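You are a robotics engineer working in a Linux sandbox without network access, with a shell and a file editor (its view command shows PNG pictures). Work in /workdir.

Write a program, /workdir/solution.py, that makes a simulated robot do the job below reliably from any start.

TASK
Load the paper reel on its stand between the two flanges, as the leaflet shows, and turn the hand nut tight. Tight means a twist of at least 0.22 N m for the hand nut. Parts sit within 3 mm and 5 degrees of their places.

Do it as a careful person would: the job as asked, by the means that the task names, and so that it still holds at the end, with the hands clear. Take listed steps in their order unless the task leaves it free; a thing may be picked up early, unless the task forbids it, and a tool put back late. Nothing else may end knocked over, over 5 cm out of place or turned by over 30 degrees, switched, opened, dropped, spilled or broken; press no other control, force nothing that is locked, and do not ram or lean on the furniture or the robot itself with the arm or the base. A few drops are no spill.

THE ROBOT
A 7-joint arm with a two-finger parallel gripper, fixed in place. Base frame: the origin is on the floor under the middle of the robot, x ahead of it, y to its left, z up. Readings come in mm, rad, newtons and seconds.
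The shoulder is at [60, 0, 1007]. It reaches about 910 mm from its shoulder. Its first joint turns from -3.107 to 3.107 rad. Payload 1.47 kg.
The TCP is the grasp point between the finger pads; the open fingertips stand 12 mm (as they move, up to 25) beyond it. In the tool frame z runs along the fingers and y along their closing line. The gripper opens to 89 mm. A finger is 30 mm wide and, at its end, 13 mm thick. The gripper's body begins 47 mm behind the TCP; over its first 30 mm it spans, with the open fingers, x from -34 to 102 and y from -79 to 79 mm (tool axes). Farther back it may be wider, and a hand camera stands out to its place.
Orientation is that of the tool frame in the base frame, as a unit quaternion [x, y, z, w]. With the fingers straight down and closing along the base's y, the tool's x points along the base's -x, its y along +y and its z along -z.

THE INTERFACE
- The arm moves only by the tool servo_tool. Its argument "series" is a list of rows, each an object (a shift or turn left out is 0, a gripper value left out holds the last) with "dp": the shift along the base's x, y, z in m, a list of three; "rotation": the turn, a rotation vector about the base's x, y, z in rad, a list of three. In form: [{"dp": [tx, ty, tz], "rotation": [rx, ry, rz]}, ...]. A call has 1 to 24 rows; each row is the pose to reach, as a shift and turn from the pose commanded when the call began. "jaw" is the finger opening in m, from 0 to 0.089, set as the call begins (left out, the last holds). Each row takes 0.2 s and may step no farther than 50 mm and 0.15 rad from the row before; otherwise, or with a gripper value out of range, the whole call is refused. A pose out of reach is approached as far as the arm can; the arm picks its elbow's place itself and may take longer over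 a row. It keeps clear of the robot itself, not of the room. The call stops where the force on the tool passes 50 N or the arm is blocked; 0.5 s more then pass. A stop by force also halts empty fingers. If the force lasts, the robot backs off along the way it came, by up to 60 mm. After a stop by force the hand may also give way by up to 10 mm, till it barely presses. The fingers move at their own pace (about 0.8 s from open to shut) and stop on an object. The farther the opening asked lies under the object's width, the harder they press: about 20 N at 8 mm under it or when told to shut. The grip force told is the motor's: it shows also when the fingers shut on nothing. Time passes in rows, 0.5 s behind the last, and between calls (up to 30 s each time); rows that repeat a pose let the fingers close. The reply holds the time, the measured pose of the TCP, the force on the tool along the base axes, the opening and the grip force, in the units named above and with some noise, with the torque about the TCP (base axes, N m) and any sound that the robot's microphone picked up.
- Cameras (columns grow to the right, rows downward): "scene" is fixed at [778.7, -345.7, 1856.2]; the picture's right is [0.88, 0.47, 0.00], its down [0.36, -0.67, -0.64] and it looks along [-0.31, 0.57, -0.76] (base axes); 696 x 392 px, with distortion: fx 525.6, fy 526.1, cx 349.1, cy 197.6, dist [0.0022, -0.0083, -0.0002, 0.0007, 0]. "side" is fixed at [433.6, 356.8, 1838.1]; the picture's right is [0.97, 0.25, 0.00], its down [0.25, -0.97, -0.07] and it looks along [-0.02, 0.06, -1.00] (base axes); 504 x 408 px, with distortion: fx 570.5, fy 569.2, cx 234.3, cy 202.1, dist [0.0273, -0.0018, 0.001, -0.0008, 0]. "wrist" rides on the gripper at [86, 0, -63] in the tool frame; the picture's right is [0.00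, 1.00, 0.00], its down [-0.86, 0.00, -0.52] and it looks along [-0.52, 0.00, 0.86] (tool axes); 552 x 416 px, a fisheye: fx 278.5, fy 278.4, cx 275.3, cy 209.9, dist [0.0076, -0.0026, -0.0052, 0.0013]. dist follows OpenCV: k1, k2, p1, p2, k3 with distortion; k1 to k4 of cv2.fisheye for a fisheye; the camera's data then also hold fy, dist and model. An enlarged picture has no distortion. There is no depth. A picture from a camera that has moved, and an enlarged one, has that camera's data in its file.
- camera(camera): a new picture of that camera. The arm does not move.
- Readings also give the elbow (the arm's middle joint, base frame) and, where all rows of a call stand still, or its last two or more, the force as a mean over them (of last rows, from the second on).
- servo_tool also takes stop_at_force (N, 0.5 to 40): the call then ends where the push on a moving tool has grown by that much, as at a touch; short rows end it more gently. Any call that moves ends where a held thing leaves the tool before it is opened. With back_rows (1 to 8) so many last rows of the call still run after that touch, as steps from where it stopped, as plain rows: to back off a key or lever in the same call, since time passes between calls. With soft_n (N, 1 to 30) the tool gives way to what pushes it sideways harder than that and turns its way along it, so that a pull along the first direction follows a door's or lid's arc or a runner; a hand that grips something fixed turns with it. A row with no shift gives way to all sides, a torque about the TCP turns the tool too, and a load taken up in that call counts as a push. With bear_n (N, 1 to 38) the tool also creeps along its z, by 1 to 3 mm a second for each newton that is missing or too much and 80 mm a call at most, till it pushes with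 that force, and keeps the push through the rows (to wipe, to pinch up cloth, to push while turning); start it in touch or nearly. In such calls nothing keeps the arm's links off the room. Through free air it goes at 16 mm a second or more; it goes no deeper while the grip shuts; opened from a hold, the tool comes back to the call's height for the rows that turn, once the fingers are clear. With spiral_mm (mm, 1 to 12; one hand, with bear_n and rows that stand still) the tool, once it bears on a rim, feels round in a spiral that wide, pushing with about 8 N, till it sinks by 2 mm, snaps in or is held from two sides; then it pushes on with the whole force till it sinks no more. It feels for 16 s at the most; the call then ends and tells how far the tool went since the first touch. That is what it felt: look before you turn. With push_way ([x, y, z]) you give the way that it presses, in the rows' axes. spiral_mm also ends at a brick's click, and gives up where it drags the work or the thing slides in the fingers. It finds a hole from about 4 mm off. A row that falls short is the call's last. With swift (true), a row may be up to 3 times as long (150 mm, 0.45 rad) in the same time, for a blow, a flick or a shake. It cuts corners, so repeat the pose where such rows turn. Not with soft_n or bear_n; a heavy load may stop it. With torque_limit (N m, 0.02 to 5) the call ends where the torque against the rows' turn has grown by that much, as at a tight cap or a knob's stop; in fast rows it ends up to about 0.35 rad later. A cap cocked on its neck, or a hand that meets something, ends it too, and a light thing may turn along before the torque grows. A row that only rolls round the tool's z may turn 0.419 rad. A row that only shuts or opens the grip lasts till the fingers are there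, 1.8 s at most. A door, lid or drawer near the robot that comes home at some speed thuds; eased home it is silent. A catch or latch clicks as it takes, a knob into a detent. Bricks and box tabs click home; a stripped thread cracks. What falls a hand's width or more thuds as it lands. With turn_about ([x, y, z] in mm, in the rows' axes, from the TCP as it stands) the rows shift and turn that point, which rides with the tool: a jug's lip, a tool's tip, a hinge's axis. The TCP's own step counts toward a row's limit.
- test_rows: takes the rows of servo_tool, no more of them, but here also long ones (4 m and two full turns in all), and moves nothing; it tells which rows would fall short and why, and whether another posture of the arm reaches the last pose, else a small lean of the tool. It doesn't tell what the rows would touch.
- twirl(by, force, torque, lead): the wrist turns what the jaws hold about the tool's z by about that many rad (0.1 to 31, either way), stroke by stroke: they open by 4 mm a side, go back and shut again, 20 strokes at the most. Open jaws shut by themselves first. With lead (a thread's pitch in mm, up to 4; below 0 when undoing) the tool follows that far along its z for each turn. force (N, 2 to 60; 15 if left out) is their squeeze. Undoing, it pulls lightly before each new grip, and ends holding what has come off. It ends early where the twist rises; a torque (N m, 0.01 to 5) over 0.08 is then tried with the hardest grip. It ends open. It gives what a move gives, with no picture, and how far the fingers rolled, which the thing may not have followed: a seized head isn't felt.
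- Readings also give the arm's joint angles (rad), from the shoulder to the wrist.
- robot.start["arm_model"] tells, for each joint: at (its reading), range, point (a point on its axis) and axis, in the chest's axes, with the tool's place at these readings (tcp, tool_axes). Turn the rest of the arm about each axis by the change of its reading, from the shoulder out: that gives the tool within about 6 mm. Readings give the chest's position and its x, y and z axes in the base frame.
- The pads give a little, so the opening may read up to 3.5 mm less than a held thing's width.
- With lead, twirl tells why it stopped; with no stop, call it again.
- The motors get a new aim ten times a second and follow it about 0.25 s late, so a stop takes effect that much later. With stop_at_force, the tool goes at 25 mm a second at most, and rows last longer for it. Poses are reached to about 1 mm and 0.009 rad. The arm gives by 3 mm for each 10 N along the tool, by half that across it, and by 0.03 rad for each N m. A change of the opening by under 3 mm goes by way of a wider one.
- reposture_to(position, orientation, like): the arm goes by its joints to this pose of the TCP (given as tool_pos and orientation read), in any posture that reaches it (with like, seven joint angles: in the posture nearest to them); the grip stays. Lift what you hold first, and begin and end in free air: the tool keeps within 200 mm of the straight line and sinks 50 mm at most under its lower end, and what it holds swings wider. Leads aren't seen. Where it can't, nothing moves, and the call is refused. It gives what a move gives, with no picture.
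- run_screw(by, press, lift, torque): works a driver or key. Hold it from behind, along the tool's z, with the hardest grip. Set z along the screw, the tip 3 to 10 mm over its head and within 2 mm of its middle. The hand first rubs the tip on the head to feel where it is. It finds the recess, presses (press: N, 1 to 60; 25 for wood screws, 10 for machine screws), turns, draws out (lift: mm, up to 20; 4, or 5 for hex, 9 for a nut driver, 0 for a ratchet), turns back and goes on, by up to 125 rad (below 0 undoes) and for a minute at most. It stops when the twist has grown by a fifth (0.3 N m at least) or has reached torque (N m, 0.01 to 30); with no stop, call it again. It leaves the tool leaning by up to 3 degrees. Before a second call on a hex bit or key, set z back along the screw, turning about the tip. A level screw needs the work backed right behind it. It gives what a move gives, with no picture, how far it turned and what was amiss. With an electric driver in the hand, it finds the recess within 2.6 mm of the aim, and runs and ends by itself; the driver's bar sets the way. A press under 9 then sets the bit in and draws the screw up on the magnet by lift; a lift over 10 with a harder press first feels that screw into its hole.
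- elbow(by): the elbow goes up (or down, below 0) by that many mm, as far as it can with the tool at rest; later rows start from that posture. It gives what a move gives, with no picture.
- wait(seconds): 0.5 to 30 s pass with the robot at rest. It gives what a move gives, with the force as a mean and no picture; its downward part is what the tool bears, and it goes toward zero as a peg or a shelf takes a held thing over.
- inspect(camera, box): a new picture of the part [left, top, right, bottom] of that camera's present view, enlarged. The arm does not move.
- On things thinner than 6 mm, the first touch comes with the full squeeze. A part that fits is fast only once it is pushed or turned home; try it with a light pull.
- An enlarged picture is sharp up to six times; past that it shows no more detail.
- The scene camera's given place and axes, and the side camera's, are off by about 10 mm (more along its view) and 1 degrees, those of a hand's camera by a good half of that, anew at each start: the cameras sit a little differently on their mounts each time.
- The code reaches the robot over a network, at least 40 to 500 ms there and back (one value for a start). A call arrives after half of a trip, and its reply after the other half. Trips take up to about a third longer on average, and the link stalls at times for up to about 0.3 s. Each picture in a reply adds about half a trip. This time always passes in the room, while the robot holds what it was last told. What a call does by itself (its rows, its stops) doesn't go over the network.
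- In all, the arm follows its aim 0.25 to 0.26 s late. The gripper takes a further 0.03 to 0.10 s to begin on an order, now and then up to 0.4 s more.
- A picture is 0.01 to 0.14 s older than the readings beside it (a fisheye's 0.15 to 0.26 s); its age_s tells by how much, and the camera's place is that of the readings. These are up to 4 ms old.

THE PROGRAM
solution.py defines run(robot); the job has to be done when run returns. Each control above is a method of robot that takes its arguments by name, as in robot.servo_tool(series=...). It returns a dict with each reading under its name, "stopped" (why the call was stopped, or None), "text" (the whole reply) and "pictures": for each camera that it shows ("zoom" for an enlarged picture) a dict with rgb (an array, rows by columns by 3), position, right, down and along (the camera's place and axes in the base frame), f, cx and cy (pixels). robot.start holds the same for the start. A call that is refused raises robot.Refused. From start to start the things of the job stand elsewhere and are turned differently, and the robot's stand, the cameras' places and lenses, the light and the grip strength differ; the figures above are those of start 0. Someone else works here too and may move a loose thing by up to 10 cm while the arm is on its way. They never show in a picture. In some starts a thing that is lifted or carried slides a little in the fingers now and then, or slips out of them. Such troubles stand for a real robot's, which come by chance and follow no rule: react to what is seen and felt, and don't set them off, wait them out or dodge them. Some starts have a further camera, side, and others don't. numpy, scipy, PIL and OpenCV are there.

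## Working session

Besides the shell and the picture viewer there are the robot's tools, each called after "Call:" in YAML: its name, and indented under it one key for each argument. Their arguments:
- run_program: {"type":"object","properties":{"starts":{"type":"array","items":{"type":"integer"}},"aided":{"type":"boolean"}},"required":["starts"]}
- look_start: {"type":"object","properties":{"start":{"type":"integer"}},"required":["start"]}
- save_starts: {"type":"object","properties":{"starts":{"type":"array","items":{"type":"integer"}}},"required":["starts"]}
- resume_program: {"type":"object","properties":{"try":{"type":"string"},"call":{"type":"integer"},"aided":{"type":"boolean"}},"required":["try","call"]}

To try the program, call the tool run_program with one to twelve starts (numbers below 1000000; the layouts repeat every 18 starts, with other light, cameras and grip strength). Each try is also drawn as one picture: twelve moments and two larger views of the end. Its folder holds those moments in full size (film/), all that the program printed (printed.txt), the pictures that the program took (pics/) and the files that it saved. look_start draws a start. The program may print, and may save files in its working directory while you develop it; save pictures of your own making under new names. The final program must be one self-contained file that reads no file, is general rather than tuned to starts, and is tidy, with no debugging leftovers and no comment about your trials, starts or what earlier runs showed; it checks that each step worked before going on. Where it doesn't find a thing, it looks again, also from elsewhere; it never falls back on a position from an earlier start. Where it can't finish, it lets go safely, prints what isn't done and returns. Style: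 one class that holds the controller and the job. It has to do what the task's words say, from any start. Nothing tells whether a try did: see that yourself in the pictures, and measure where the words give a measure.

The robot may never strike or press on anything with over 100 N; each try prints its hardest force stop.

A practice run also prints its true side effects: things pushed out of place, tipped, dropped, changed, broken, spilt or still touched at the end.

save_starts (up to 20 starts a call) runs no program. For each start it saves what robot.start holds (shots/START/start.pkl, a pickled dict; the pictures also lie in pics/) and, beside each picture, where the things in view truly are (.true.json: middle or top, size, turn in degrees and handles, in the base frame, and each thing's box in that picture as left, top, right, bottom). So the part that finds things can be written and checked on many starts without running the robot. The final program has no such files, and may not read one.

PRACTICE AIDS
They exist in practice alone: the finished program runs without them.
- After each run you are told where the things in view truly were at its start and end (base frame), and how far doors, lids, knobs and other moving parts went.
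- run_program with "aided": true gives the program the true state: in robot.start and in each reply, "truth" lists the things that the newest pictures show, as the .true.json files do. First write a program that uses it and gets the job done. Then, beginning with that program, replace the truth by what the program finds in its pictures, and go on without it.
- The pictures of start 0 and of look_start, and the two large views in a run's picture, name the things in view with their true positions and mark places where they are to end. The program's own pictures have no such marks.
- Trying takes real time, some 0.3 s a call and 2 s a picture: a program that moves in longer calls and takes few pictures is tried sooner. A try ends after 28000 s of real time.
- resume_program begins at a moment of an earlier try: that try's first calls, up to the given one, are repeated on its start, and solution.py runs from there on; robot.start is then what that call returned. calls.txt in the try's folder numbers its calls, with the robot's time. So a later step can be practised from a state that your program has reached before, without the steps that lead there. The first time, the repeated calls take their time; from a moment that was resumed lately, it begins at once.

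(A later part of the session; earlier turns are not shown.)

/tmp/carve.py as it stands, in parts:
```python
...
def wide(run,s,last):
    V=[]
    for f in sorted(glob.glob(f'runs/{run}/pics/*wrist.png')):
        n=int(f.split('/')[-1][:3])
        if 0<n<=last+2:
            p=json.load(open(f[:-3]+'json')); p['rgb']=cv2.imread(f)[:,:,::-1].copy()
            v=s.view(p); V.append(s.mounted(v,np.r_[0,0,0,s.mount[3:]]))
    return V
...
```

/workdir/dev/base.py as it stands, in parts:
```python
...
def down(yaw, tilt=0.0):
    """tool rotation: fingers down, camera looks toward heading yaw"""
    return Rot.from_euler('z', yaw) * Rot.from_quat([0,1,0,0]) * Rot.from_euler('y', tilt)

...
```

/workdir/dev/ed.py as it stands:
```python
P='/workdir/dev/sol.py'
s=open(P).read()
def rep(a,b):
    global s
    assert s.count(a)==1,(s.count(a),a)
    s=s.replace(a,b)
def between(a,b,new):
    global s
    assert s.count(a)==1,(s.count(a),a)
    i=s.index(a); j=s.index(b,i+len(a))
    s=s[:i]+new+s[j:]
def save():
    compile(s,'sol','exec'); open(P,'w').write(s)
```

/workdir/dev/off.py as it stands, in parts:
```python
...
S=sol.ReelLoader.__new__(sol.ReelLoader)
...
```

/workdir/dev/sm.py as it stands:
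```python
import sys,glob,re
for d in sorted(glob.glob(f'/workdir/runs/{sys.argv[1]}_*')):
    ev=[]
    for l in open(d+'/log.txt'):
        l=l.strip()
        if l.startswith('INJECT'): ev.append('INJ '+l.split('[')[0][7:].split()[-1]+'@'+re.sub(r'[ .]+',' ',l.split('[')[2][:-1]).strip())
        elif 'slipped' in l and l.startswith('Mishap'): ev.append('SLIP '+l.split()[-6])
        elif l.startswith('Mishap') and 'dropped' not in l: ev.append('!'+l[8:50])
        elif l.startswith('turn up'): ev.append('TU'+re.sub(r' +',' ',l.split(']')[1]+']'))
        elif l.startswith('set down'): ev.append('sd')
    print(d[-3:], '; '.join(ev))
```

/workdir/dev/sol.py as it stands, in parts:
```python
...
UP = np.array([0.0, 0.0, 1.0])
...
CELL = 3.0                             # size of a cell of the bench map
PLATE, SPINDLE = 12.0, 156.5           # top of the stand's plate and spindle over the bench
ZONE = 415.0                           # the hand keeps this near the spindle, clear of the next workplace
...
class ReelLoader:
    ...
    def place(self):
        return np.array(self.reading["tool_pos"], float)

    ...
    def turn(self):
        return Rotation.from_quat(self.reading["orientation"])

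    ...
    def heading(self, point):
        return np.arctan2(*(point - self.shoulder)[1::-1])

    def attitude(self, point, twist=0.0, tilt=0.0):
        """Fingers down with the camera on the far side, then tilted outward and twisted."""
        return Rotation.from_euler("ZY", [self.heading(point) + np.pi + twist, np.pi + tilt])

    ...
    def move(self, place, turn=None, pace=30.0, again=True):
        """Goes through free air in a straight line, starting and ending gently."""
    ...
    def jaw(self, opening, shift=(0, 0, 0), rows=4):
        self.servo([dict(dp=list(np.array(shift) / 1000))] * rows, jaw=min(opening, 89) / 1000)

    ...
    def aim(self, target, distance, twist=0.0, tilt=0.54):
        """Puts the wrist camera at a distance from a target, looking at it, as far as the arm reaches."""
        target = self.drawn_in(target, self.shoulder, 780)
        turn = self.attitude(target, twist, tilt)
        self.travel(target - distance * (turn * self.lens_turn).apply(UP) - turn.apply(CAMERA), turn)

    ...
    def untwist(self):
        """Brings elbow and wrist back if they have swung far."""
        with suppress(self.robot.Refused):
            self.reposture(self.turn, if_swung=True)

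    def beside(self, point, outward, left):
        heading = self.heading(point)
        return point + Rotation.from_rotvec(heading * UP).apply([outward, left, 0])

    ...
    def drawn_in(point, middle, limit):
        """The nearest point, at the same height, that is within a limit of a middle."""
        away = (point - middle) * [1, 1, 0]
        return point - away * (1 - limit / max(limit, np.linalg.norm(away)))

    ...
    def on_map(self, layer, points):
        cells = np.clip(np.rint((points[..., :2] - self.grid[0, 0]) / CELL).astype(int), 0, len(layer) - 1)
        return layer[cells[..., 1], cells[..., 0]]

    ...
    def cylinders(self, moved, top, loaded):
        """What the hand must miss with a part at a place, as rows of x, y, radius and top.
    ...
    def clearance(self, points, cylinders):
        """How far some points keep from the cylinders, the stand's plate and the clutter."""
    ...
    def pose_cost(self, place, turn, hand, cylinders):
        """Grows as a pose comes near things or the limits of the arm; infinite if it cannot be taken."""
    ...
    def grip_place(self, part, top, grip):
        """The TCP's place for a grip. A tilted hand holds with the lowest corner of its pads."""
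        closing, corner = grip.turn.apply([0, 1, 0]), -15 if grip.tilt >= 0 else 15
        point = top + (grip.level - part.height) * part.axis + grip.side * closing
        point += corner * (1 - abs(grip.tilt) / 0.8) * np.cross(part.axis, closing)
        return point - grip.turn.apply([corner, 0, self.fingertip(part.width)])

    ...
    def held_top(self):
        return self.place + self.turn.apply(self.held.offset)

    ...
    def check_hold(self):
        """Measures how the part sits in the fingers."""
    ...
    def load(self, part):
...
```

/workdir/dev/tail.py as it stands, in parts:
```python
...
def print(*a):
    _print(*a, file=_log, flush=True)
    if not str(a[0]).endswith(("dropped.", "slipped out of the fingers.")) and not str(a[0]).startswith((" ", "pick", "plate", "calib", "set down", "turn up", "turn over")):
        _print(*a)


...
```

```bash
cd /workdir; python3 dev/sm.py 035; grep -n -B8 -A8 "found no way" runs/035_start335/log.txt | grep -v "cone "; grep -n "turn over\|side " runs/035_start335/log.txt | grep -v pick
```

```text
330 sd; INJ collar@43 156 -31; SLIP bush; INJ reel@-7 16 82
335 sd; INJ bush@123 54 37; INJ bush@149 57 -26; INJ flange@-55 38 65; !it found no way there; nothing moved.; sd; INJ flange@-241 62 -22; SLIP flange; SLIP flange; INJ collar@104 -4 37; TU [-0.78 -0.62 0.01]; sd; INJ collar@137 -98 1; TU [-0.83 0.56 -0.01]; sd
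96-  [246] pick_lower flange t=352.0 q=[1.443, -0.016, 0.145, 1.934, 0.009, 0.684, -0.002]
97-pick lower flange [ 51.9 538.5 783.6] tilt 0.73 twist -0.6 side 0
98-   measure lower flange [-0.19  0.88 -1.68] [-0.001  0.001] 0.95
99-   measure lower flange [-0.31 -0.07  0.07] [-0.003 -0.002] 0.9
100-   grip 38.6 27.6 [ 0.8  0.2 -0.7] [-1.2, -0.7, -0.1]
101-   lifted 37.8 [0.2, 0.5, -1.4]
102-turn over [ 64. 480. 817.] 1.7 0.5
103-   measure lower flange [ 0.4  -0.2   0.13] [-0.001 -0.002] 0.85
104:Mishap: it found no way there; nothing moved.
105-       [  64.5  479.  1027.2] [0.1, 0.2, -2.1] 37.8 None
106-  [261] recover_ t=378.7 q=[1.742, -0.333, -0.173, 2.391, -0.106, 0.578, 0.082]
107-set down lower flange [ 40. 484. 782.]
108-   INJECT lower flange [ 38. 482. 874.] [-241.   62.  -22.]
109-Mishap while clearing the hand: lower flange dropped.
110-  [264] load_lower flange t=385.6 q=[3.0, -0.442, -1.408, 2.625, 0.63, -0.035, -1.288]
111-  [264] is_seated_lower flange t=385.6 q=[3.0, -0.442, -1.408, 2.625, 0.63, -0.035, -1.288]
112-   measure lower flange [-9.85  8.36 13.12] [ 0. -0.] 0.17
94:   side True 0.6
95:   side False 0.84
102:turn over [ 64. 480. 817.] 1.7 0.5
115:   side True 0.67
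116:   side False 0.89
123:turn over [ 63. 478. 818.] 1.7 0.5
129:   side True 0.95
130:   side False 0.64
184:   side True 0.72
185:   side False 0.95
203:   side True 0.67
204:   side False 0.94
```

Call:
run_program:
  starts: [325,329,332,333,334,336,337,342]

```text
start 325: the program ran to its end; ended at 992 s after 569 calls; force stops 0; side effects: none; picture: runs/036_start325/film.png
truly, at the start (base frame, mm): bronze bush middle [643.0, 368.0, 747.0], turned 53.0 degrees; hardboard flange middle [224.0, 514.0, 761.0], turned -42.0 degrees; paper reel middle [436.0, 579.0, 770.0], turned 47.0 degrees; hardboard flange middle [563.0, 237.0, 761.0], turned -60.0 degrees; brake collar middle [532.0, 476.0, 748.0], turned 36.0 degrees; hand nut middle [721.0, 395.0, 752.0], turned -55.0 degrees
truly, at the end (base frame, mm): bronze bush middle [421.0, 421.0, 759.0], turned 127.0 degrees; hardboard flange middle [420.0, 421.0, 787.0], turned -60.0 degrees; paper reel middle [419.0, 421.0, 816.0], turned 62.0 degrees; hardboard flange middle [420.0, 421.0, 845.0], turned -28.0 degrees; brake collar middle [421.0, 421.0, 874.0], turned 62.0 degrees; hand nut middle [421.0, 421.0, 894.0], turned -57.0 degrees; leaflet middle [703.0, 646.0, 873.0], turned -46.0 degrees
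Mishap: the reel is no longer where it was seen.
The reel is loaded and the hand nut is tight.

start 329: the program ran to its end; ended at 413 s after 308 calls; force stops 0; side effects: none; picture: runs/036_start329/film.png
truly, at the start (base frame, mm): bronze bush middle [385.0, 582.0, 747.0], turned -113.0 degrees; hardboard flange middle [125.0, 580.0, 761.0], turned -43.0 degrees; paper reel middle [302.0, 710.0, 770.0], turned -65.0 degrees; hardboard flange middle [401.0, 325.0, 761.0], turned -50.0 degrees; brake collar middle [481.0, 456.0, 748.0], turned -84.0 degrees; hand nut middle [611.0, 448.0, 752.0], turned -44.0 degrees
truly, at the end (base frame, mm): bronze bush middle [372.0, 523.0, 759.0], turned -123.0 degrees; hardboard flange middle [125.0, 580.0, 761.0], turned -43.0 degrees; paper reel middle [302.0, 710.0, 770.0], turned -65.0 degrees; hardboard flange middle [401.0, 325.0, 761.0], turned -50.0 degrees; brake collar middle [481.0, 456.0, 748.0], turned -84.0 degrees; hand nut middle [611.0, 448.0, 752.0], turned -44.0 degrees; leaflet middle [649.0, 685.0, 873.0], turned -43.0 degrees
Mishap: the hand cannot get at the bush.
Mishap: the hand cannot get at the bush.
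Mishap: the hand cannot get at the bush.
Mishap: the hand cannot get at the bush.
Mishap: the hand cannot get at the bush.
Not done: bush, lower flange, reel, upper flange, brake collar, hand nut.

start 332: the program ran to its end; ended at 502 s after 293 calls; force stops 0; side effects: reel bush was dropped, not set down; picture: runs/036_start332/film.png
truly, at the start (base frame, mm): bronze bush middle [683.0, 255.0, 747.0], turned -96.0 degrees; hardboard flange middle [194.0, 509.0, 761.0], turned 72.0 degrees; paper reel middle [330.0, 664.0, 770.0], turned -39.0 degrees; hardboard flange middle [360.0, 304.0, 761.0], turned -36.0 degrees; brake collar middle [478.0, 385.0, 748.0], turned 66.0 degrees; hand nut middle [530.0, 522.0, 752.0], turned 112.0 degrees; new element middle [643.0, -28.0, 756.0], turned -45.0 degrees
truly, at the end (base frame, mm): bronze bush middle [389.0, 402.0, 759.0], turned 85.0 degrees; hardboard flange middle [194.0, 509.0, 761.0], turned 72.0 degrees; paper reel middle [330.0, 664.0, 770.0], turned -39.0 degrees; hardboard flange middle [359.0, 298.0, 761.0], turned -39.0 degrees; brake collar middle [478.0, 385.0, 748.0], turned 66.0 degrees; hand nut middle [530.0, 522.0, 752.0], turned 112.0 degrees; leaflet middle [645.0, 639.0, 873.0], turned -48.0 degrees
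Mishap: the hand cannot get at the bush.
Mishap: the hand cannot get at the bush.
Mishap: the hand cannot get at the bush.
Mishap: the hand cannot get at the bush.
Mishap: the hand cannot get at the bush.
Mishap: the hand cannot get at the bush.
Not done: bush, lower flange, reel, upper flange, brake collar, hand nut.

start 333: the program ran to its end; ended at 964 s after 554 calls; force stops 1, the hardest at 50 N; side effects: reel bush was dropped, not set down; reel flange b was dropped, not set down; picture: runs/036_start333/film.png
truly, at the start (base frame, mm): bronze bush middle [412.0, 510.0, 747.0], turned 128.0 degrees; hardboard flange middle [138.0, 529.0, 761.0], turned -37.0 degrees; paper reel middle [298.0, 647.0, 770.0], turned 165.0 degrees; hardboard flange middle [467.0, 218.0, 761.0], turned -75.0 degrees; brake collar middle [555.0, 373.0, 748.0], turned 54.0 degrees; hand nut middle [592.0, 455.0, 752.0], turned -24.0 degrees
truly, at the end (base frame, mm): bronze bush middle [350.0, 421.0, 759.0], turned -108.0 degrees; hardboard flange middle [350.0, 421.0, 787.0], turned -58.0 degrees; paper reel middle [351.0, 420.0, 816.0], turned 147.0 degrees; hardboard flange middle [350.0, 421.0, 845.0], turned -74.0 degrees; brake collar middle [350.0, 420.0, 874.0], turned 72.0 degrees; hand nut middle [350.0, 421.0, 894.0], turned -31.0 degrees; leaflet middle [600.0, 676.0, 873.0], turned -45.0 degrees
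Mishap: the bush is no longer where it was seen.
The reel is loaded and the hand nut is tight.

start 334: the program ran to its end; ended at 778 s after 420 calls; force stops 0; side effects: reel flange a was dropped, not set down; reel bush was dropped, not set down; picture: runs/036_start334/film.png
truly, at the start (base frame, mm): bronze bush middle [454.0, 520.0, 747.0], turned 69.0 degrees; hardboard flange middle [91.0, 611.0, 761.0], turned 104.0 degrees; paper reel middle [241.0, 757.0, 770.0], turned -43.0 degrees; hardboard flange middle [350.0, 354.0, 761.0], turned -74.0 degrees; brake collar middle [387.0, 569.0, 748.0], turned -154.0 degrees; hand nut middle [583.0, 315.0, 752.0], turned 159.0 degrees
truly, at the end (base frame, mm): bronze bush middle [279.0, 492.0, 759.0], turned 85.0 degrees; hardboard flange middle [279.0, 491.0, 787.0], turned -47.0 degrees; paper reel middle [279.0, 491.0, 816.0], turned -43.0 degrees; hardboard flange middle [279.0, 492.0, 845.0], turned -70.0 degrees; brake collar middle [279.0, 492.0, 874.0], turned 155.0 degrees; hand nut middle [279.0, 492.0, 894.0], turned 172.0 degrees; leaflet middle [514.0, 770.0, 873.0], turned -49.0 degrees
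The reel is loaded and the hand nut is tight.

start 336: the program ran to its end; ended at 1139 s after 515 calls; force stops 0; side effects: reel flange b was dropped, not set down; reel paper was dropped, not set down; picture: runs/036_start336/film.png
truly, at the start (base frame, mm): bronze bush middle [701.0, -77.0, 747.0], turned 175.0 degrees; hardboard flange middle [467.0, 188.0, 761.0], turned 9.0 degrees; paper reel middle [653.0, 172.0, 770.0], turned 99.0 degrees; hardboard flange middle [501.0, -176.0, 761.0], turned -112.0 degrees; brake collar middle [630.0, -18.0, 748.0], turned 62.0 degrees; hand nut middle [719.0, -304.0, 752.0], turned -58.0 degrees
truly, at the end (base frame, mm): bronze bush middle [545.0, 0.0, 759.0], turned -140.0 degrees; hardboard flange middle [545.0, 0.0, 787.0], turned -12.0 degrees; paper reel middle [545.0, -1.0, 816.0], turned 84.0 degrees; hardboard flange middle [545.0, -1.0, 845.0], turned -109.0 degrees; brake collar middle [545.0, 0.0, 874.0], turned 72.0 degrees; hand nut middle [545.0, 0.0, 894.0], turned -62.0 degrees
The reel is loaded and the hand nut is tight.

start 337: the program ran to its end; ended at 102 s after 83 calls; force stops 0; side effects: none; picture: runs/036_start337/film.png
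truly, at the start (base frame, mm): bronze bush middle [655.0, 337.0, 747.0], turned -137.0 degrees; hardboard flange middle [178.0, 582.0, 761.0], turned 138.0 degrees; paper reel middle [326.0, 718.0, 770.0], turned 21.0 degrees; hardboard flange middle [377.0, 428.0, 761.0], turned -28.0 degrees; brake collar middle [438.0, 579.0, 748.0], turned 155.0 degrees; hand nut middle [598.0, 443.0, 752.0], turned 113.0 degrees
truly, at the end (base frame, mm): bronze bush middle [655.0, 337.0, 747.0], turned -137.0 degrees; hardboard flange middle [178.0, 582.0, 761.0], turned 138.0 degrees; paper reel middle [326.0, 718.0, 770.0], turned 21.0 degrees; hardboard flange middle [377.0, 428.0, 761.0], turned -28.0 degrees; brake collar middle [438.0, 579.0, 748.0], turned 155.0 degrees; hand nut middle [598.0, 443.0, 752.0], turned 113.0 degrees
Mishap: the bush could not be gripped.
Mishap: the bush could not be gripped.
Mishap: the bush could not be gripped.
Mishap: the bush could not be gripped.
Mishap: the bush could not be gripped.
Mishap: the bush could not be gripped.
Mishap: the bush could not be gripped.
Mishap: the bush could not be gripped.
Not done: bush, lower flange, reel, upper flange, brake collar, hand nut.

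start 342: the program ran to its end; ended at 843 s after 481 calls; force stops 0; side effects: reel flange a was dropped, not set down; reel paper was dropped, not set down; picture: runs/036_start342/film.png
truly, at the start (base frame, mm): bronze bush middle [243.0, 387.0, 747.0], turned -139.0 degrees; hardboard flange middle [195.0, 532.0, 761.0], turned -41.0 degrees; paper reel middle [387.0, 609.0, 770.0], turned 121.0 degrees; hardboard flange middle [533.0, 251.0, 761.0], turned -55.0 degrees; brake collar middle [544.0, 526.0, 748.0], turned 60.0 degrees; hand nut middle [644.0, 397.0, 752.0], turned 133.0 degrees
truly, at the end (base frame, mm): bronze bush middle [420.0, 421.0, 759.0], turned -164.0 degrees; hardboard flange middle [421.0, 421.0, 787.0], turned 51.0 degrees; paper reel middle [420.0, 422.0, 816.0], turned 98.0 degrees; hardboard flange middle [421.0, 421.0, 845.0], turned -44.0 degrees; brake collar middle [421.0, 421.0, 874.0], turned 68.0 degrees; hand nut middle [421.0, 421.0, 894.0], turned 126.0 degrees; leaflet middle [698.0, 636.0, 873.0], turned -42.0 degrees
The reel is loaded and the hand nut is tight.
```

```bash
cd /workdir; python3 dev/sm.py 036; grep -h "match\|INJECT" runs/036_start329/log.txt runs/036_start332/log.txt; grep -n "stopped in\|F=\[[^]]*[0-9][0-9]\.[0-9]" runs/036_start333/trace.txt | grep -v "as much as" | cut -c1-260; cat > /tmp/t1.py <<'E'
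import sys; sys.path.insert(0,'/workdir/dev')
from off import *
from itertools import product
for run,mid,ax in (('036_start329',None,None),('036_start332',None,None)):
    st=sorted(glob.glob(f'/workdir/runs/{run}/state_*load*'))[-1]
    S.__dict__.update(pickle.load(open(st,'rb')))
    l=[l for l in open(f'/workdir/runs/{run}/log.txt') if 'match' in l][-1]
    mid=np.array(l.split('[')[1].split(']')[0].split(),float); ax=np.array(l.split('[')[2].split(']')[0].split(),float)
    part=S.bush; top=mid+(14-19)*sol.UP
    print(run, mid-S.spindle, (mid-S.spindle)[:2]@S.plate_axes, ax)
    hand,cyl=S.hand(part.width+14),S.cylinders(part,top,0)
    for twist in np.arange(-1.8,1.9,0.1):
        cl=S.attitude(top,twist).apply([0,1,0])
        if abs(cl@ax)>0.25: continue
        row=[]
        for tilt in (-0.6,-0.3,0,0.3,0.6,0.85):
          for level in (7,17):
            g=Record(twist=twist,tilt=tilt,level=level,side=0,turn=S.attitude(top,twist,tilt))
            p=S.grip_place(part,top,g)
            row.append(round(S.clearance(p+g.turn.apply(hand),cyl)))
        print(round(twist,1),round(abs(cl@ax),2),row)
E
python3 /tmp/t1.py
```

```text
325 sd; INJ collar@138 87 -33; sd; INJ reel@16 159 5; !the reel is no longer where it was seen.; sd; INJ bush@224 -52 12; INJ reel@12 240 -19; INJ flange@141 -183 7
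329 SLIP bush; sd; INJ bush@83 126 -65; SLIP bush; !the hand cannot get at the bush.; !the hand cannot get at the bush.; !the hand cannot get at the bush.; !the hand cannot get at the bush.; !the hand cannot get at the bush.
332 INJ bush@333 -167 -7; INJ bush@36 -24 35; !the hand cannot get at the bush.; !the hand cannot get at the bush.; !the hand cannot get at the bush.; !the hand cannot get at the bush.; !the hand cannot get at the bush.; !the hand cannot get at the bush.
333 INJ bush@64 88 35; sd; !the bush is no longer where it was seen.; SLIP flange; SLIP flange; SLIP flange; SLIP flange; INJ flange@91 -194 -9
334 INJ bush@176 28 -11; INJ flange@-4 5 65; sd; INJ flange@-70 -4 64
336 sd; INJ collar@147 -6 38; SLIP flange; INJ reel@109 173 44; INJ flange@-43 -173 49; INJ flange@-7 -170 48
337 !the bush could not be gripped.; !the bush could not be gripped.; !the bush could not be gripped.; !the bush could not be gripped.; !the bush could not be gripped.; !the bush could not be gripped.; !the bush could not be gripped.; !the bush could not be gripped.
342 sd; INJ flange@-227 112 3; INJ flange@-12 4 62; sd; INJ reel@-2 17 82
   match [381.8 585.2 746.8] [-0.11 -0.02  0.99] 2.65 
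   INJECT bush [433. 618. 831.] [ 83. 126. -65.]
   match [433.5 618.6 746.9] [ 0.07 -0.05  1.  ] 2.54 
   match [372.2 523.5 758.1] [-0.1  -0.02  0.99] 2.68 
   match [372.1 523.2 758. ] [-0.1   0.02  0.99] 2.67 
   match [372.1 523.5 758.1] [-0.11 -0.08  0.99] 2.67 
   match [371.9 523.5 758.5] [-0.11 -0.04  0.99] 2.62 
   match [372.  523.2 758.7] [-0.1  -0.06  0.99] 2.66 
   INJECT bush [684. 254. 890.] [ 333. -167.   -7.]
   match [663.9 207.1 746.2] [ 0.02 -0.02  1.  ] 3.82 
   INJECT bush [386. 397. 932.] [ 36. -24.  35.]
   match [389.  402.9 759.5] [-0.11 -0.06  0.99] 2.44 
   match [388.8 402.5 758.5] [-0.09  0.03  1.  ] 2.46 
   match [388.8 402.5 758.4] [-0.01 -0.04  1.  ] 2.5 
   match [388.9 402.8 758.8] [-0.16  0.04  0.99] 2.47 
   match [389.  402.6 759. ] [-0.16  0.03  0.99] 2.43 
   match [388.9 402.4 759.8] [-0.15  0.03  0.99] 2.42 
143:213 servo_tool t=313.8 p=[345.1, 419.0, 846.7] F=[-0.2, -0.7, 0.2] w=16.0 g=24.1 q=[0.845, 0.15, 0.201, 2.374, -1.56, 0.454, 2.079]  stopped in row 5: the force on the tool passed its limit at 50 N (the readings are from after the stop); the commanded pose
186:270 servo_tool t=400.0 p=[462.5, 218.8, 974.4] F=[-0.1, -0.4, 0.5] w=0.0 g=18.2 q=[0.349, -0.281, 0.237, 2.45, -0.443, 0.62, 1.021] thud stopped in row 9: the held thing left the tool; the commanded pose is now the measured one 
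210:314 servo_tool t=466.6 p=[466.3, 218.0, 827.5] F=[0.0, 0.0, 0.1] w=0.0 g=19.4 q=[0.211, 0.086, 0.291, 2.494, -1.138, 0.333, 1.66]  stopped in row 5: the held thing left the tool; the commanded pose is now the measured one 
239:363 servo_tool t=539.1 p=[465.8, 219.9, 955.8] F=[0.3, 0.5, 0.6] w=0.3 g=18.9 q=[0.251, -0.25, 0.325, 2.473, -0.456, 0.552, 1.042]  stopped in row 8: the held thing left the tool; the commanded pose is now the measured one 
036_start329 [  22.48   31.73 -137.98] [-6.75 38.29] [-0.1  -0.06  0.99]
-1.8 0.11 [-6, -6, -7, -7, -6, -6, -7, -7, -6, -6, -6, -6]
-1.7 0.11 [-7, -7, -7, -7, -6, -6, -7, -7, -7, -7, -7, -7]
-1.6 0.1 [-7, -7, -7, -7, -6, -6, -7, -7, -7, -7, -7, -7]
-1.5 0.1 [-6, -6, -7, -7, -6, -6, -7, -7, -6, -6, -6, -6]
-1.4 0.09 [-6, -6, -7, -7, -7, -7, -6, -6, -7, -7, -6, -5]
-1.3 0.08 [-6, -4, -7, -7, -6, -5, -6, -6, -6, -6, -6, -5]
-1.2 0.08 [-6, -4, -6, -5, -6, -6, -7, -7, -7, -7, -6, -5]
-1.1 0.07 [-6, -6, -6, -6, -6, -4, -6, -6, -7, -7, -7, -7]
-1.0 0.06 [-6, -6, -6, -4, -7, -7, -7, -7, -7, -7, -7, -7]
-0.9 0.05 [-6, -2, -6, -4, -7, -7, -6, -6, -7, -7, -6, -6]
-0.8 0.04 [-6, 0, -7, -7, -6, -4, -7, -7, -7, -7, -8, -8]
-0.7 0.02 [-6, 2, -6, -5, -6, -4, -7, -7, -7, -7, -7, -7]
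-0.6 0.01 [-6, 4, -6, -4, -6, -5, -7, -7, -7, -7, -7, -7]
-0.5 0.0 [-6, 4, -6, -3, -7, -7, -7, -7, -7, -7, -8, -8]
-0.4 0.01 [-6, 4, -6, 0, -6, -5, -6, -6, -7, -6, -6, -5]
-0.3 0.02 [-6, 4, -6, 0, -6, -6, -7, -7, -7, -7, -7, -7]
-0.2 0.03 [-6, 4, -6, 1, -6, -4, -6, -5, -6, -5, -6, -5]
-0.1 0.04 [-6, 4, -6, 1, -6, -5, -7, -7, -7, -7, -7, -7]
0.0 0.06 [-6, 4, -6, 1, -6, -4, -6, -5, -6, -5, -6, -5]
0.1 0.07 [-6, 4, -6, 0, -6, -6, -7, -7, -7, -7, -6, -6]
0.2 0.07 [-6, 4, -6, -1, -6, -5, -7, -7, -7, -7, -7, -7]
0.3 0.08 [-6, 4, -6, -2, -8, -8, -7, -7, -7, -7, -8, -8]
0.4 0.09 [-6, 4, -6, -4, -7, -7, -6, -6, -8, -8, -8, -8]
0.5 0.1 [-6, 1, -6, -4, -6, -4, -6, -6, -7, -7, -6, -6]
0.6 0.1 [-7, -3, -7, -7, -6, -4, -7, -7, -7, -7, -7, -7]
0.7 0.11 [-11, -6, -6, -6, -6, -6, -7, -7, -6, -6, -6, -6]
0.8 0.11 [-9, -5, -6, -3, -6, -6, -8, -8, -7, -7, -6, -6]
0.9 0.11 [-8, -7, -6, -6, -6, -6, -7, -7, -7, -7, -7, -7]
1.0 0.12 [-9, -5, -6, -5, -6, -5, -6, -6, -7, -7, -7, -7]
1.1 0.12 [-10, -6, -7, -7, -6, -6, -6, -6, -7, -7, -6, -6]
1.2 0.12 [-6, -5, -7, -7, -6, -6, -8, -8, -6, -6, -6, -5]
1.3 0.11 [-6, -6, -7, -7, -7, -7, -6, -6, -6, -6, -6, -6]
1.4 0.11 [-7, -7, -7, -7, -8, -8, -8, -8, -7, -7, -6, -6]
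1.5 0.11 [-7, -7, -7, -7, -7, -7, -8, -8, -7, -7, -7, -7]
1.6 0.1 [-7, -7, -7, -7, -7, -7, -7, -7, -7, -7, -7, -7]
1.7 0.09 [-6, -6, -7, -7, -6, -6, -7, -7, -6, -6, -6, -6]
1.8 0.09 [-6, -6, -7, -7, -6, -5, -8, -8, -6, -5, -6, -5]
036_start332 [  38.54  -18.7  -136.77] [40.47 14.05] [-0.15  0.03  0.99]
-1.8 0.1 [-12, -8, -16, -8, -18, -8, -12, -7, -10, -7, -13, -8]
-1.7 0.09 [-14, -8, -18, -8, -18, -8, -14, -7, -13, -8, -13, -8]
-1.6 0.08 [-16, -8, -18, -8, -18, -8, -14, -8, -14, -8, -15, -8]
-1.5 0.06 [-18, -8, -18, -8, -18, -8, -15, -8, -15, -8, -17, -8]
-1.4 0.05 [-18, -8, -18, -8, -18, -8, -16, -8, -17, -8, -18, -8]
-1.3 0.03 [-18, -8, -18, -8, -18, -8, -17, -8, -18, -8, -18, -8]
-1.2 0.02 [-18, -8, -18, -8, -18, -8, -18, -8, -18, -8, -18, -8]
-1.1 0.0 [-18, -8, -18, -8, -18, -8, -18, -8, -18, -8, -18, -8]
-1.0 0.01 [-18, -8, -16, -8, -18, -8, -18, -8, -18, -8, -18, -8]
-0.9 0.03 [-16, -8, -16, -8, -18, -8, -18, -8, -18, -8, -17, -8]
-0.8 0.04 [-14, -8, -14, -8, -18, -8, -18, -8, -17, -8, -15, -8]
-0.7 0.06 [-14, -8, -14, -6, -18, -8, -18, -8, -15, -8, -13, -8]
-0.6 0.07 [-12, -7, -14, -6, -18, -8, -17, -8, -13, -8, -13, -8]
-0.5 0.08 [-10, -4, -12, -5, -18, -8, -15, -8, -12, -8, -11, -8]
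-0.4 0.1 [-10, -4, -12, -4, -17, -8, -12, -8, -11, -7, -8, -7]
-0.3 0.11 [-8, -5, -11, -4, -14, -8, -11, -8, -8, -7, -8, -5]
-0.2 0.12 [-6, -6, -10, -7, -10, -8, -8, -7, -8, -7, -7, -7]
-0.1 0.13 [-7, -7, -10, -7, -8, -7, -8, -8, -7, -7, -7, -7]
0.0 0.14 [-6, -6, -7, -6, -8, -6, -8, -7, -8, -8, -6, -6]
0.1 0.14 [-6, -6, -7, -7, -8, -6, -5, -5, -7, -7, -6, -6]
0.2 0.15 [-5, -5, -7, -7, -8, -6, -7, -7, -5, -5, -5, -5]
0.3 0.15 [-5, -5, -7, -7, -6, -5, -7, -7, -5, -5, -5, -5]
0.4 0.15 [-6, -6, -6, -6, -8, -8, -6, -6, -6, -6, -6, -6]
0.5 0.15 [-7, -7, -7, -7, -6, -6, -6, -6, -6, -6, -7, -7]
0.6 0.15 [-8, -8, -7, -7, -8, -8, -7, -7, -8, -8, -8, -8]
0.7 0.15 [-7, -7, -7, -7, -6, -6, -6, -6, -5, -5, -6, -6]
0.8 0.15 [-7, -7, -7, -6, -5, -5, -4, -3, -4, -4, -4, -4]
0.9 0.14 [-7, -7, -10, -7, -7, -7, -4, -1, -4, -2, -4, -2]
1.0 0.13 [-7, -7, -10, -8, -10, -8, -7, -5, -6, -2, -6, -1]
1.1 0.13 [-8, -6, -11, -6, -14, -8, -11, -8, -7, -5, -8, -3]
1.2 0.12 [-10, -7, -12, -7, -17, -8, -12, -8, -11, -7, -8, -3]
1.3 0.11 [-10, -7, -12, -7, -18, -8, -15, -8, -12, -8, -11, -6]
1.4 0.09 [-12, -7, -14, -7, -18, -8, -17, -8, -13, -8, -13, -8]
1.5 0.08 [-14, -8, -14, -7, -18, -8, -18, -8, -15, -8, -13, -8]
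1.6 0.07 [-14, -8, -14, -8, -18, -8, -18, -8, -17, -8, -15, -8]
1.7 0.05 [-16, -8, -16, -8, -18, -8, -18, -8, -18, -8, -17, -8]
1.8 0.04 [-18, -8, -16, -8, -18, -8, -18, -8, -18, -8, -18, -8]
```

```bash
cd /workdir; python3 - <<'E'
import glob,re,numpy as np,collections
rows=[]
n=0
for d in sorted(glob.glob('runs/0[2-3][0-9]_*')):
    try: L=open(d+'/log.txt').read().split('\n')
    except: continue
    sp=None
    for i,l in enumerate(L):
        if l.startswith('plate'): sp=np.array(l.split('[')[1].split(']')[0].split(),float); n+=1
        if 'slipped out' in l and l.startswith('Mishap:') and sp is not None:
            p=np.array(L[i+1].split('[')[1].split(']')[0].split(),float)
            rows.append((l.split(' slipped')[0][12:],d[5:],round(np.linalg.norm((p-sp)[:2])),round(p[2]-740)))
print(n,len(rows))
for k in sorted({r[0] for r in rows}):
    print(k,[(r[1][:3]+'/'+r[1][-3:],r[2],r[3]) for r in rows if r[0]==k])
E
sed -n 138,146p runs/036_start333/trace.txt | cut -c1-330; grep -n -B6 -A6 "no longer" runs/036_start333/log.txt | cut -c1-150 | head -50
```

```text
129 75
brake collar [('021/204', 162, 62), ('021/209', 212, 207), ('027/307', 121, 202), ('027/307', 173, 98), ('027/307', 181, 201), ('029/228', 161, 58), ('029/314', 137, 59), ('030/324', 173, 193), ('030/326', 164, 144), ('030/328', 247, 204), ('030/330', 147, 206), ('030/330', 132, 205)]
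bush [('021/209', 87, 190), ('021/210', 174, 203), ('021/210', 268, 206), ('027/307', 76, 207), ('027/309', 7, 209), ('027/311', 157, 210), ('027/311', 158, 60), ('027/311', 161, 202), ('027/315', 6, 208), ('029/227', 177, 208), ('029/314', 246, 208), ('030/327', 360, 208), ('030/331', 121, 205), ('031/329', 166, 59), ('031/333', 108, 204), ('035/330', 245, 208), ('036/329', 96, 60), ('036/329', 7, 210)]
hand nut [('021/204', 193, 64), ('027/310', 315, 60), ('027/311', 262, 62), ('029/228', 185, 208), ('029/228', 164, 224), ('030/328', 320, 208)]
lower flange [('021/205', 67, 220), ('021/205', 129, 78), ('021/212', 163, 77), ('021/212', 175, 220), ('022/228', 199, 228), ('022/233', 166, 224), ('027/307', 216, 215), ('027/314', 181, 227), ('027/314', 182, 226), ('027/314', 32, 227), ('029/228', 13, 226), ('029/228', 8, 217), ('029/314', 8, 137), ('030/324', 130, 227), ('030/326', 175, 221), ('030/326', 174, 76), ('030/326', 172, 220), ('030/326', 5, 197), ('036/333', 6, 107), ('036/336', 199, 220)]
reel [('021/204', 252, 98), ('021/205', 211, 98), ('022/225', 208, 239), ('027/310', 186, 114), ('030/327', 241, 91), ('030/331', 148, 91), ('030/331', 175, 90)]
upper flange [('029/227', 236, 225), ('030/328', 198, 234), ('030/330', 171, 78), ('030/330', 171, 76), ('030/330', 173, 78), ('030/330', 174, 71), ('030/330', 170, 70), ('035/335', 228, 237), ('035/335', 197, 222), ('036/333', 231, 234), ('036/333', 234, 88), ('036/333', 232, 216)]
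207 servo_tool t=302.8 p=[347.3, 419.9, 963.4] F=[-0.4, 0.0, -1.3] w=49.4 g=23.7 q=[0.88, -0.124, 0.178, 2.386, -1.012, 0.497, 1.517]   
209 servo_tool t=304.2 p=[344.4, 417.5, 956.1] F=[0.1, 0.6, -1.9] w=49.4 g=23.5 q=[0.876, -0.122, 0.183, 2.402, -1.042, 0.489, 1.55]   
210 servo_tool t=305.2 p=[343.1, 418.6, 955.7] F=[-0.4, 0.3, -1.6] w=49.4 g=23.8 q=[0.878, -0.12, 0.187, 2.4, -1.044, 0.49, 1.555]   
211 servo_tool t=311.3 p=[343.0, 418.7, 826.7] F=[-0.6, -0.8, 0.6] w=44.1 g=23.1 q=[0.855, 0.204, 0.195, 2.363, -1.646, 0.464, 2.169]  stopped in row 23: the force on the tool changed by as much as was asked; the commanded pose now lies on the row's line, as far along as the tool got stop_at_force=6
212 servo_tool t=312.3 p=[342.9, 418.7, 826.7] F=[-1.4, 0.2, 0.4] w=44.1 g=22.6 q=[0.855, 0.202, 0.195, 2.363, -1.646, 0.464, 2.169]  stopped in row 2: the force on the tool changed by as much as was asked; the commanded pose now lies on the row's line, as far along as the tool got stop_at_force=6
213 servo_tool t=313.8 p=[345.1, 419.0, 846.7] F=[-0.2, -0.7, 0.2] w=16.0 g=24.1 q=[0.845, 0.15, 0.201, 2.374, -1.56, 0.454, 2.079]  stopped in row 5: the force on the tool passed its limit at 50 N (the readings are from after the stop); the commanded pose is now the measured one 
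214 servo_tool t=315.4 p=[345.1, 419.0, 846.7] F=[0.3, 0.0, 0.8] w=25.4 g=0.1 q=[0.845, 0.15, 0.201, 2.374, -1.56, 0.454, 2.079]   jaw=0.026
215 servo_tool t=317.0 p=[345.1, 417.8, 876.6] F=[0.7, 0.9, 0.4] w=25.4 g=0.0 q=[0.834, 0.068, 0.208, 2.393, -1.422, 0.445, 1.936]   
216 servo_tool t=318.4 p=[344.5, 420.6, 948.1] F=[-0.5, -0.6, 0.3] w=25.4 g=0.0 q=[0.841, -0.096, 0.222, 2.393, -1.073, 0.485, 1.588]   
47-  [121] pick_bush t=170.8 q=[1.0, 0.538, -0.113, 1.426, 0.072, 0.986, -0.042]
48-pick bush [463.  528.9 753.8] tilt 0.73 twist 0.6 side 0
49-   measure bush [ 1.3   0.26 -0.  ] [ 0. -0.] 0.66
50-   measure bush [-5.11  5.22  0.  ] [-0.  0.] 0.01
51-   grip 0.0 19.9 [1.2 0.4 0. ] [-0.6, -0.3, -0.4]
52-   measure bush [-0.78 -2.33  0.  ] [0. 0.] 0.0
53:Mishap: the bush is no longer where it was seen.
54-       [462.9 522.8 842.2] [0.5, 0.3, 0.2] 52.2 None
55-  [133] recover_ t=188.1 q=[0.476, 0.592, 0.456, 1.866, 0.946, 0.267, -1.593]
56-  [138] load_bush t=197.1 q=[0.984, 0.426, -0.093, 1.648, 0.089, 0.723, -0.119]
57-   measure bush [ 1.29 -1.08 -0.  ] [0. 0.] 0.91
58-  [141] pick_bush t=199.5 q=[1.063, -0.405, -0.086, 2.32, -0.054, 0.689, 0.04]
59-pick bush [533.3 548.8 753.8] tilt 0.73 twist 1.0 side 0
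```

```bash
cd /workdir; cat > /tmp/e6.py <<'E'
import sys; sys.path.insert(0,'/workdir/dev')
import ed
from ed import rep, between, save
rep('''ZONE = 415.0                           # the hand keeps this near the spindle, clear of the next workplace
''','''NEAR, ZONE = 290.0, 450.0              # from the spindle: where the hand may go high; where tall things may stand
''')
rep('''        self.clutter[behind & (away > ZONE)] = 600
''','''        tall = behind & (((inside > 5) & (away > ZONE)) | (away > 530))
        self.clutter[CELL * cv2.distanceTransform((~tall).astype(np.uint8), cv2.DIST_L2, 5) < 25] = 600
''')
between('''    def travel(self, place, turn):''','''    def aim(''','''    def above(self, point, level):
        """Where to pass over a point. Far out, things of the next workplace may overhang the bench."""
        if point[2] >= level - 3:
            return point
        return np.r_[(point if self.spindle is None else self.drawn_in(point, self.spindle, NEAR))[:2], level]

    def travel(self, place, turn):
        """Goes up, across above the spindle's tip, and down."""
        pace = 20.0 if self.held else 30.0
        under = self.place[2] - self.held_top()[2] + self.held.part.height if self.held else 30
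        level = self.bench + SPINDLE + 22 + max(under, 26)
        if self.place[2] < level - 3:
            self.move(self.above(self.place, level), pace=pace)
            if self.held and self.held.sound:
                self.check_hold()
        over = self.above(place, level)
        twist = self.twist(place, turn) - self.twist(self.place, self.turn)
        if abs(twist) > 2:
            middle = (self.place + over) / 2
            swing = twist / 2 + self.heading(middle) - self.heading(self.place)
            self.move(middle, Rotation.from_rotvec(swing * UP) * self.turn, pace)
        self.move(over, turn, pace)
        if not self.held:
            self.untwist()
        if place[2] < over[2]:
            self.move(place, pace=pace)

    def rise(self):
        """Lifts the empty hand clear of the spindle and opens it wide."""
        self.move(self.place + 40 * UP, pace=8)
        self.move(self.above(self.place, self.bench + SPINDLE + 52))
        self.jaw(89)

''')
rep("self.drawn_in(top, self.spindle, 300)","self.drawn_in(top, self.spindle, NEAR)")
rep("np.maximum(plate, over - PLATE).min(),","np.maximum(plate, over - PLATE + 4).min(),")
rep('''        clearance = self.clearance(np.vstack([place + turn.apply(hand), joint]), cylinders)
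''','''        points = np.vstack([place + turn.apply(hand), joint])
        clearance = self.clearance(points, cylinders)
''')
rep('''        return (max(0, 14 - clearance) / 6 + max(0, spans.max() - 610) / 30 + max(0, 260 - spans.min()) / 60
                + 4 * max(0, 0.55 - bend))
''','''        tall = points[(points[:, 2] > self.bench + 200) & (self.on_map(self.room, points) > 0), :2]
        out = np.linalg.norm(tall - self.spindle[:2], axis=1).max(initial=0)
        return (max(0, 14 - clearance) / 6 + max(0, spans.max() - 610) / 30 + max(0, 260 - spans.min()) / 60
                + 4 * max(0, 0.55 - bend) + max(0, out - NEAR - 120) / 50)
''')
rep("high = wrist + (self.spindle[2] + 90 - place[2]) * UP","high = wrist + self.above(place, self.spindle[2] + 70) - place")
save()
E
python3 /tmp/e6.py; cat > /tmp/t2.py <<'E'
import sys; sys.path.insert(0,'/workdir/dev')
from off import *
from itertools import product
import time
for run in ('036_start329','036_start325'):
    st=sorted(glob.glob(f'/workdir/runs/{run}/state_*load*'))[0]
    S.__dict__.update(pickle.load(open(st,'rb')))
    print(run,np.linalg.norm((S.spindle-S.shoulder)[:2]))
    part=S.bush
    for o in S.parts[1:]: o.top=o.top+[0,2000,0]
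    for tilts,offs in (((-0.6,-0.3,0,0.3,0.6,0.85),(0,)),((-0.6,-0.45,-0.3,-0.15,0,0.3,0.6,0.85),(0,-9,9))):
      for r in (26,32,39,50):
        row=[]
        for ang in np.radians(np.arange(0,360,30)):
            top=S.beside(np.r_[S.spindle[:2],S.bench+26],r*np.cos(ang),r*np.sin(ang))
            hand,cyl=S.hand(part.width+14),S.cylinders(part,top,0)
            ok=None
            for tilt,twist,off in product(sorted(tilts,key=abs),sorted(np.arange(-1.8,1.9,0.2),key=abs),offs):
                g=Record(twist=twist,tilt=tilt,level=3,side=0,turn=S.attitude(top,twist,tilt))
                p=S.grip_place(part,top,g)+S.attitude(top,twist).apply([off,0,0])
                if np.isfinite(S.pose_cost(p,g.turn,hand,cyl)): ok=(tilt,off); break
            row.append('--' if ok is None else f'{ok[0]}/{ok[1]}')
        print(r,row)
E
python3 /tmp/t2.py
```

```text
036_start329 570.3613930998674
26 ['--', '--', '-0.6/0', '0.3/0', '0.3/0', '0.3/0', '0.3/0', '0.3/0', '0.3/0', '0.3/0', '-0.6/0', '--']
32 ['--', '--', '-0.6/0', '-0.6/0', '-0.6/0', '0.85/0', '0.85/0', '0.85/0', '-0.6/0', '-0.6/0', '-0.6/0', '--']
39 ['--', '--', '-0.6/0', '-0.6/0', '-0.6/0', '0.85/0', '0.85/0', '0.85/0', '-0.6/0', '-0.6/0', '-0.6/0', '--']
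50 ['--', '-0.3/0', '-0.3/0', '-0.3/0', '-0.3/0', '-0.3/0', '0.3/0', '-0.3/0', '-0.3/0', '-0.3/0', '-0.3/0', '-0.3/0']
26 ['--', '-0.45/9', '-0.45/0', '0.3/0', '0.3/0', '0.3/0', '0.3/0', '0.3/0', '0.3/0', '0.3/0', '-0.45/0', '-0.45/9']
32 ['--', '-0.45/9', '-0.45/0', '-0.3/9', '-0.45/9', '-0.45/9', '0.85/0', '-0.45/9', '-0.45/9', '-0.45/0', '-0.45/0', '-0.3/9']
39 ['--', '-0.45/0', '-0.3/9', '-0.3/9', '-0.45/9', '-0.45/9', '0.85/0', '-0.45/9', '-0.3/9', '-0.3/9', '-0.3/9', '-0.3/9']
50 ['-0.15/9', '-0.15/9', '-0.15/9', '-0.15/9', '0/-9', '0/-9', '0/-9', '0/-9', '0/-9', '0/-9', '-0.15/9', '-0.15/9']
036_start325 554.6504794045176
26 ['--', '--', '-0.6/0', '0.3/0', '0.3/0', '0.3/0', '0.3/0', '0.3/0', '0.3/0', '0.3/0', '-0.6/0', '--']
32 ['--', '--', '-0.6/0', '-0.6/0', '-0.6/0', '0.85/0', '0.85/0', '0.85/0', '-0.6/0', '-0.6/0', '-0.6/0', '--']
39 ['--', '--', '-0.6/0', '-0.6/0', '-0.6/0', '0.85/0', '0.85/0', '0.85/0', '-0.6/0', '-0.6/0', '-0.6/0', '--']
50 ['-0.3/0', '-0.3/0', '-0.3/0', '-0.3/0', '-0.3/0', '-0.3/0', '0.3/0', '-0.3/0', '-0.3/0', '-0.3/0', '-0.3/0', '-0.3/0']
26 ['--', '-0.45/9', '-0.45/0', '0.3/0', '0.3/0', '0.3/0', '0.3/0', '0.3/0', '0.3/0', '0.3/0', '-0.45/0', '-0.45/9']
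32 ['--', '-0.3/9', '-0.45/0', '-0.3/9', '-0.45/9', '-0.45/9', '0.85/0', '-0.45/9', '-0.45/9', '-0.3/9', '-0.45/0', '-0.3/9']
39 ['-0.3/9', '-0.3/9', '-0.45/-9', '-0.3/9', '-0.45/9', '-0.45/9', '0.85/0', '-0.45/9', '-0.3/9', '-0.3/9', '-0.45/-9', '-0.3/9']
50 ['-0.15/9', '-0.15/9', '-0.3/9', '-0.15/9', '-0.3/9', '0/-9', '0/-9', '0/-9', '-0.3/9', '-0.15/9', '-0.15/9', '-0.15/9']
```

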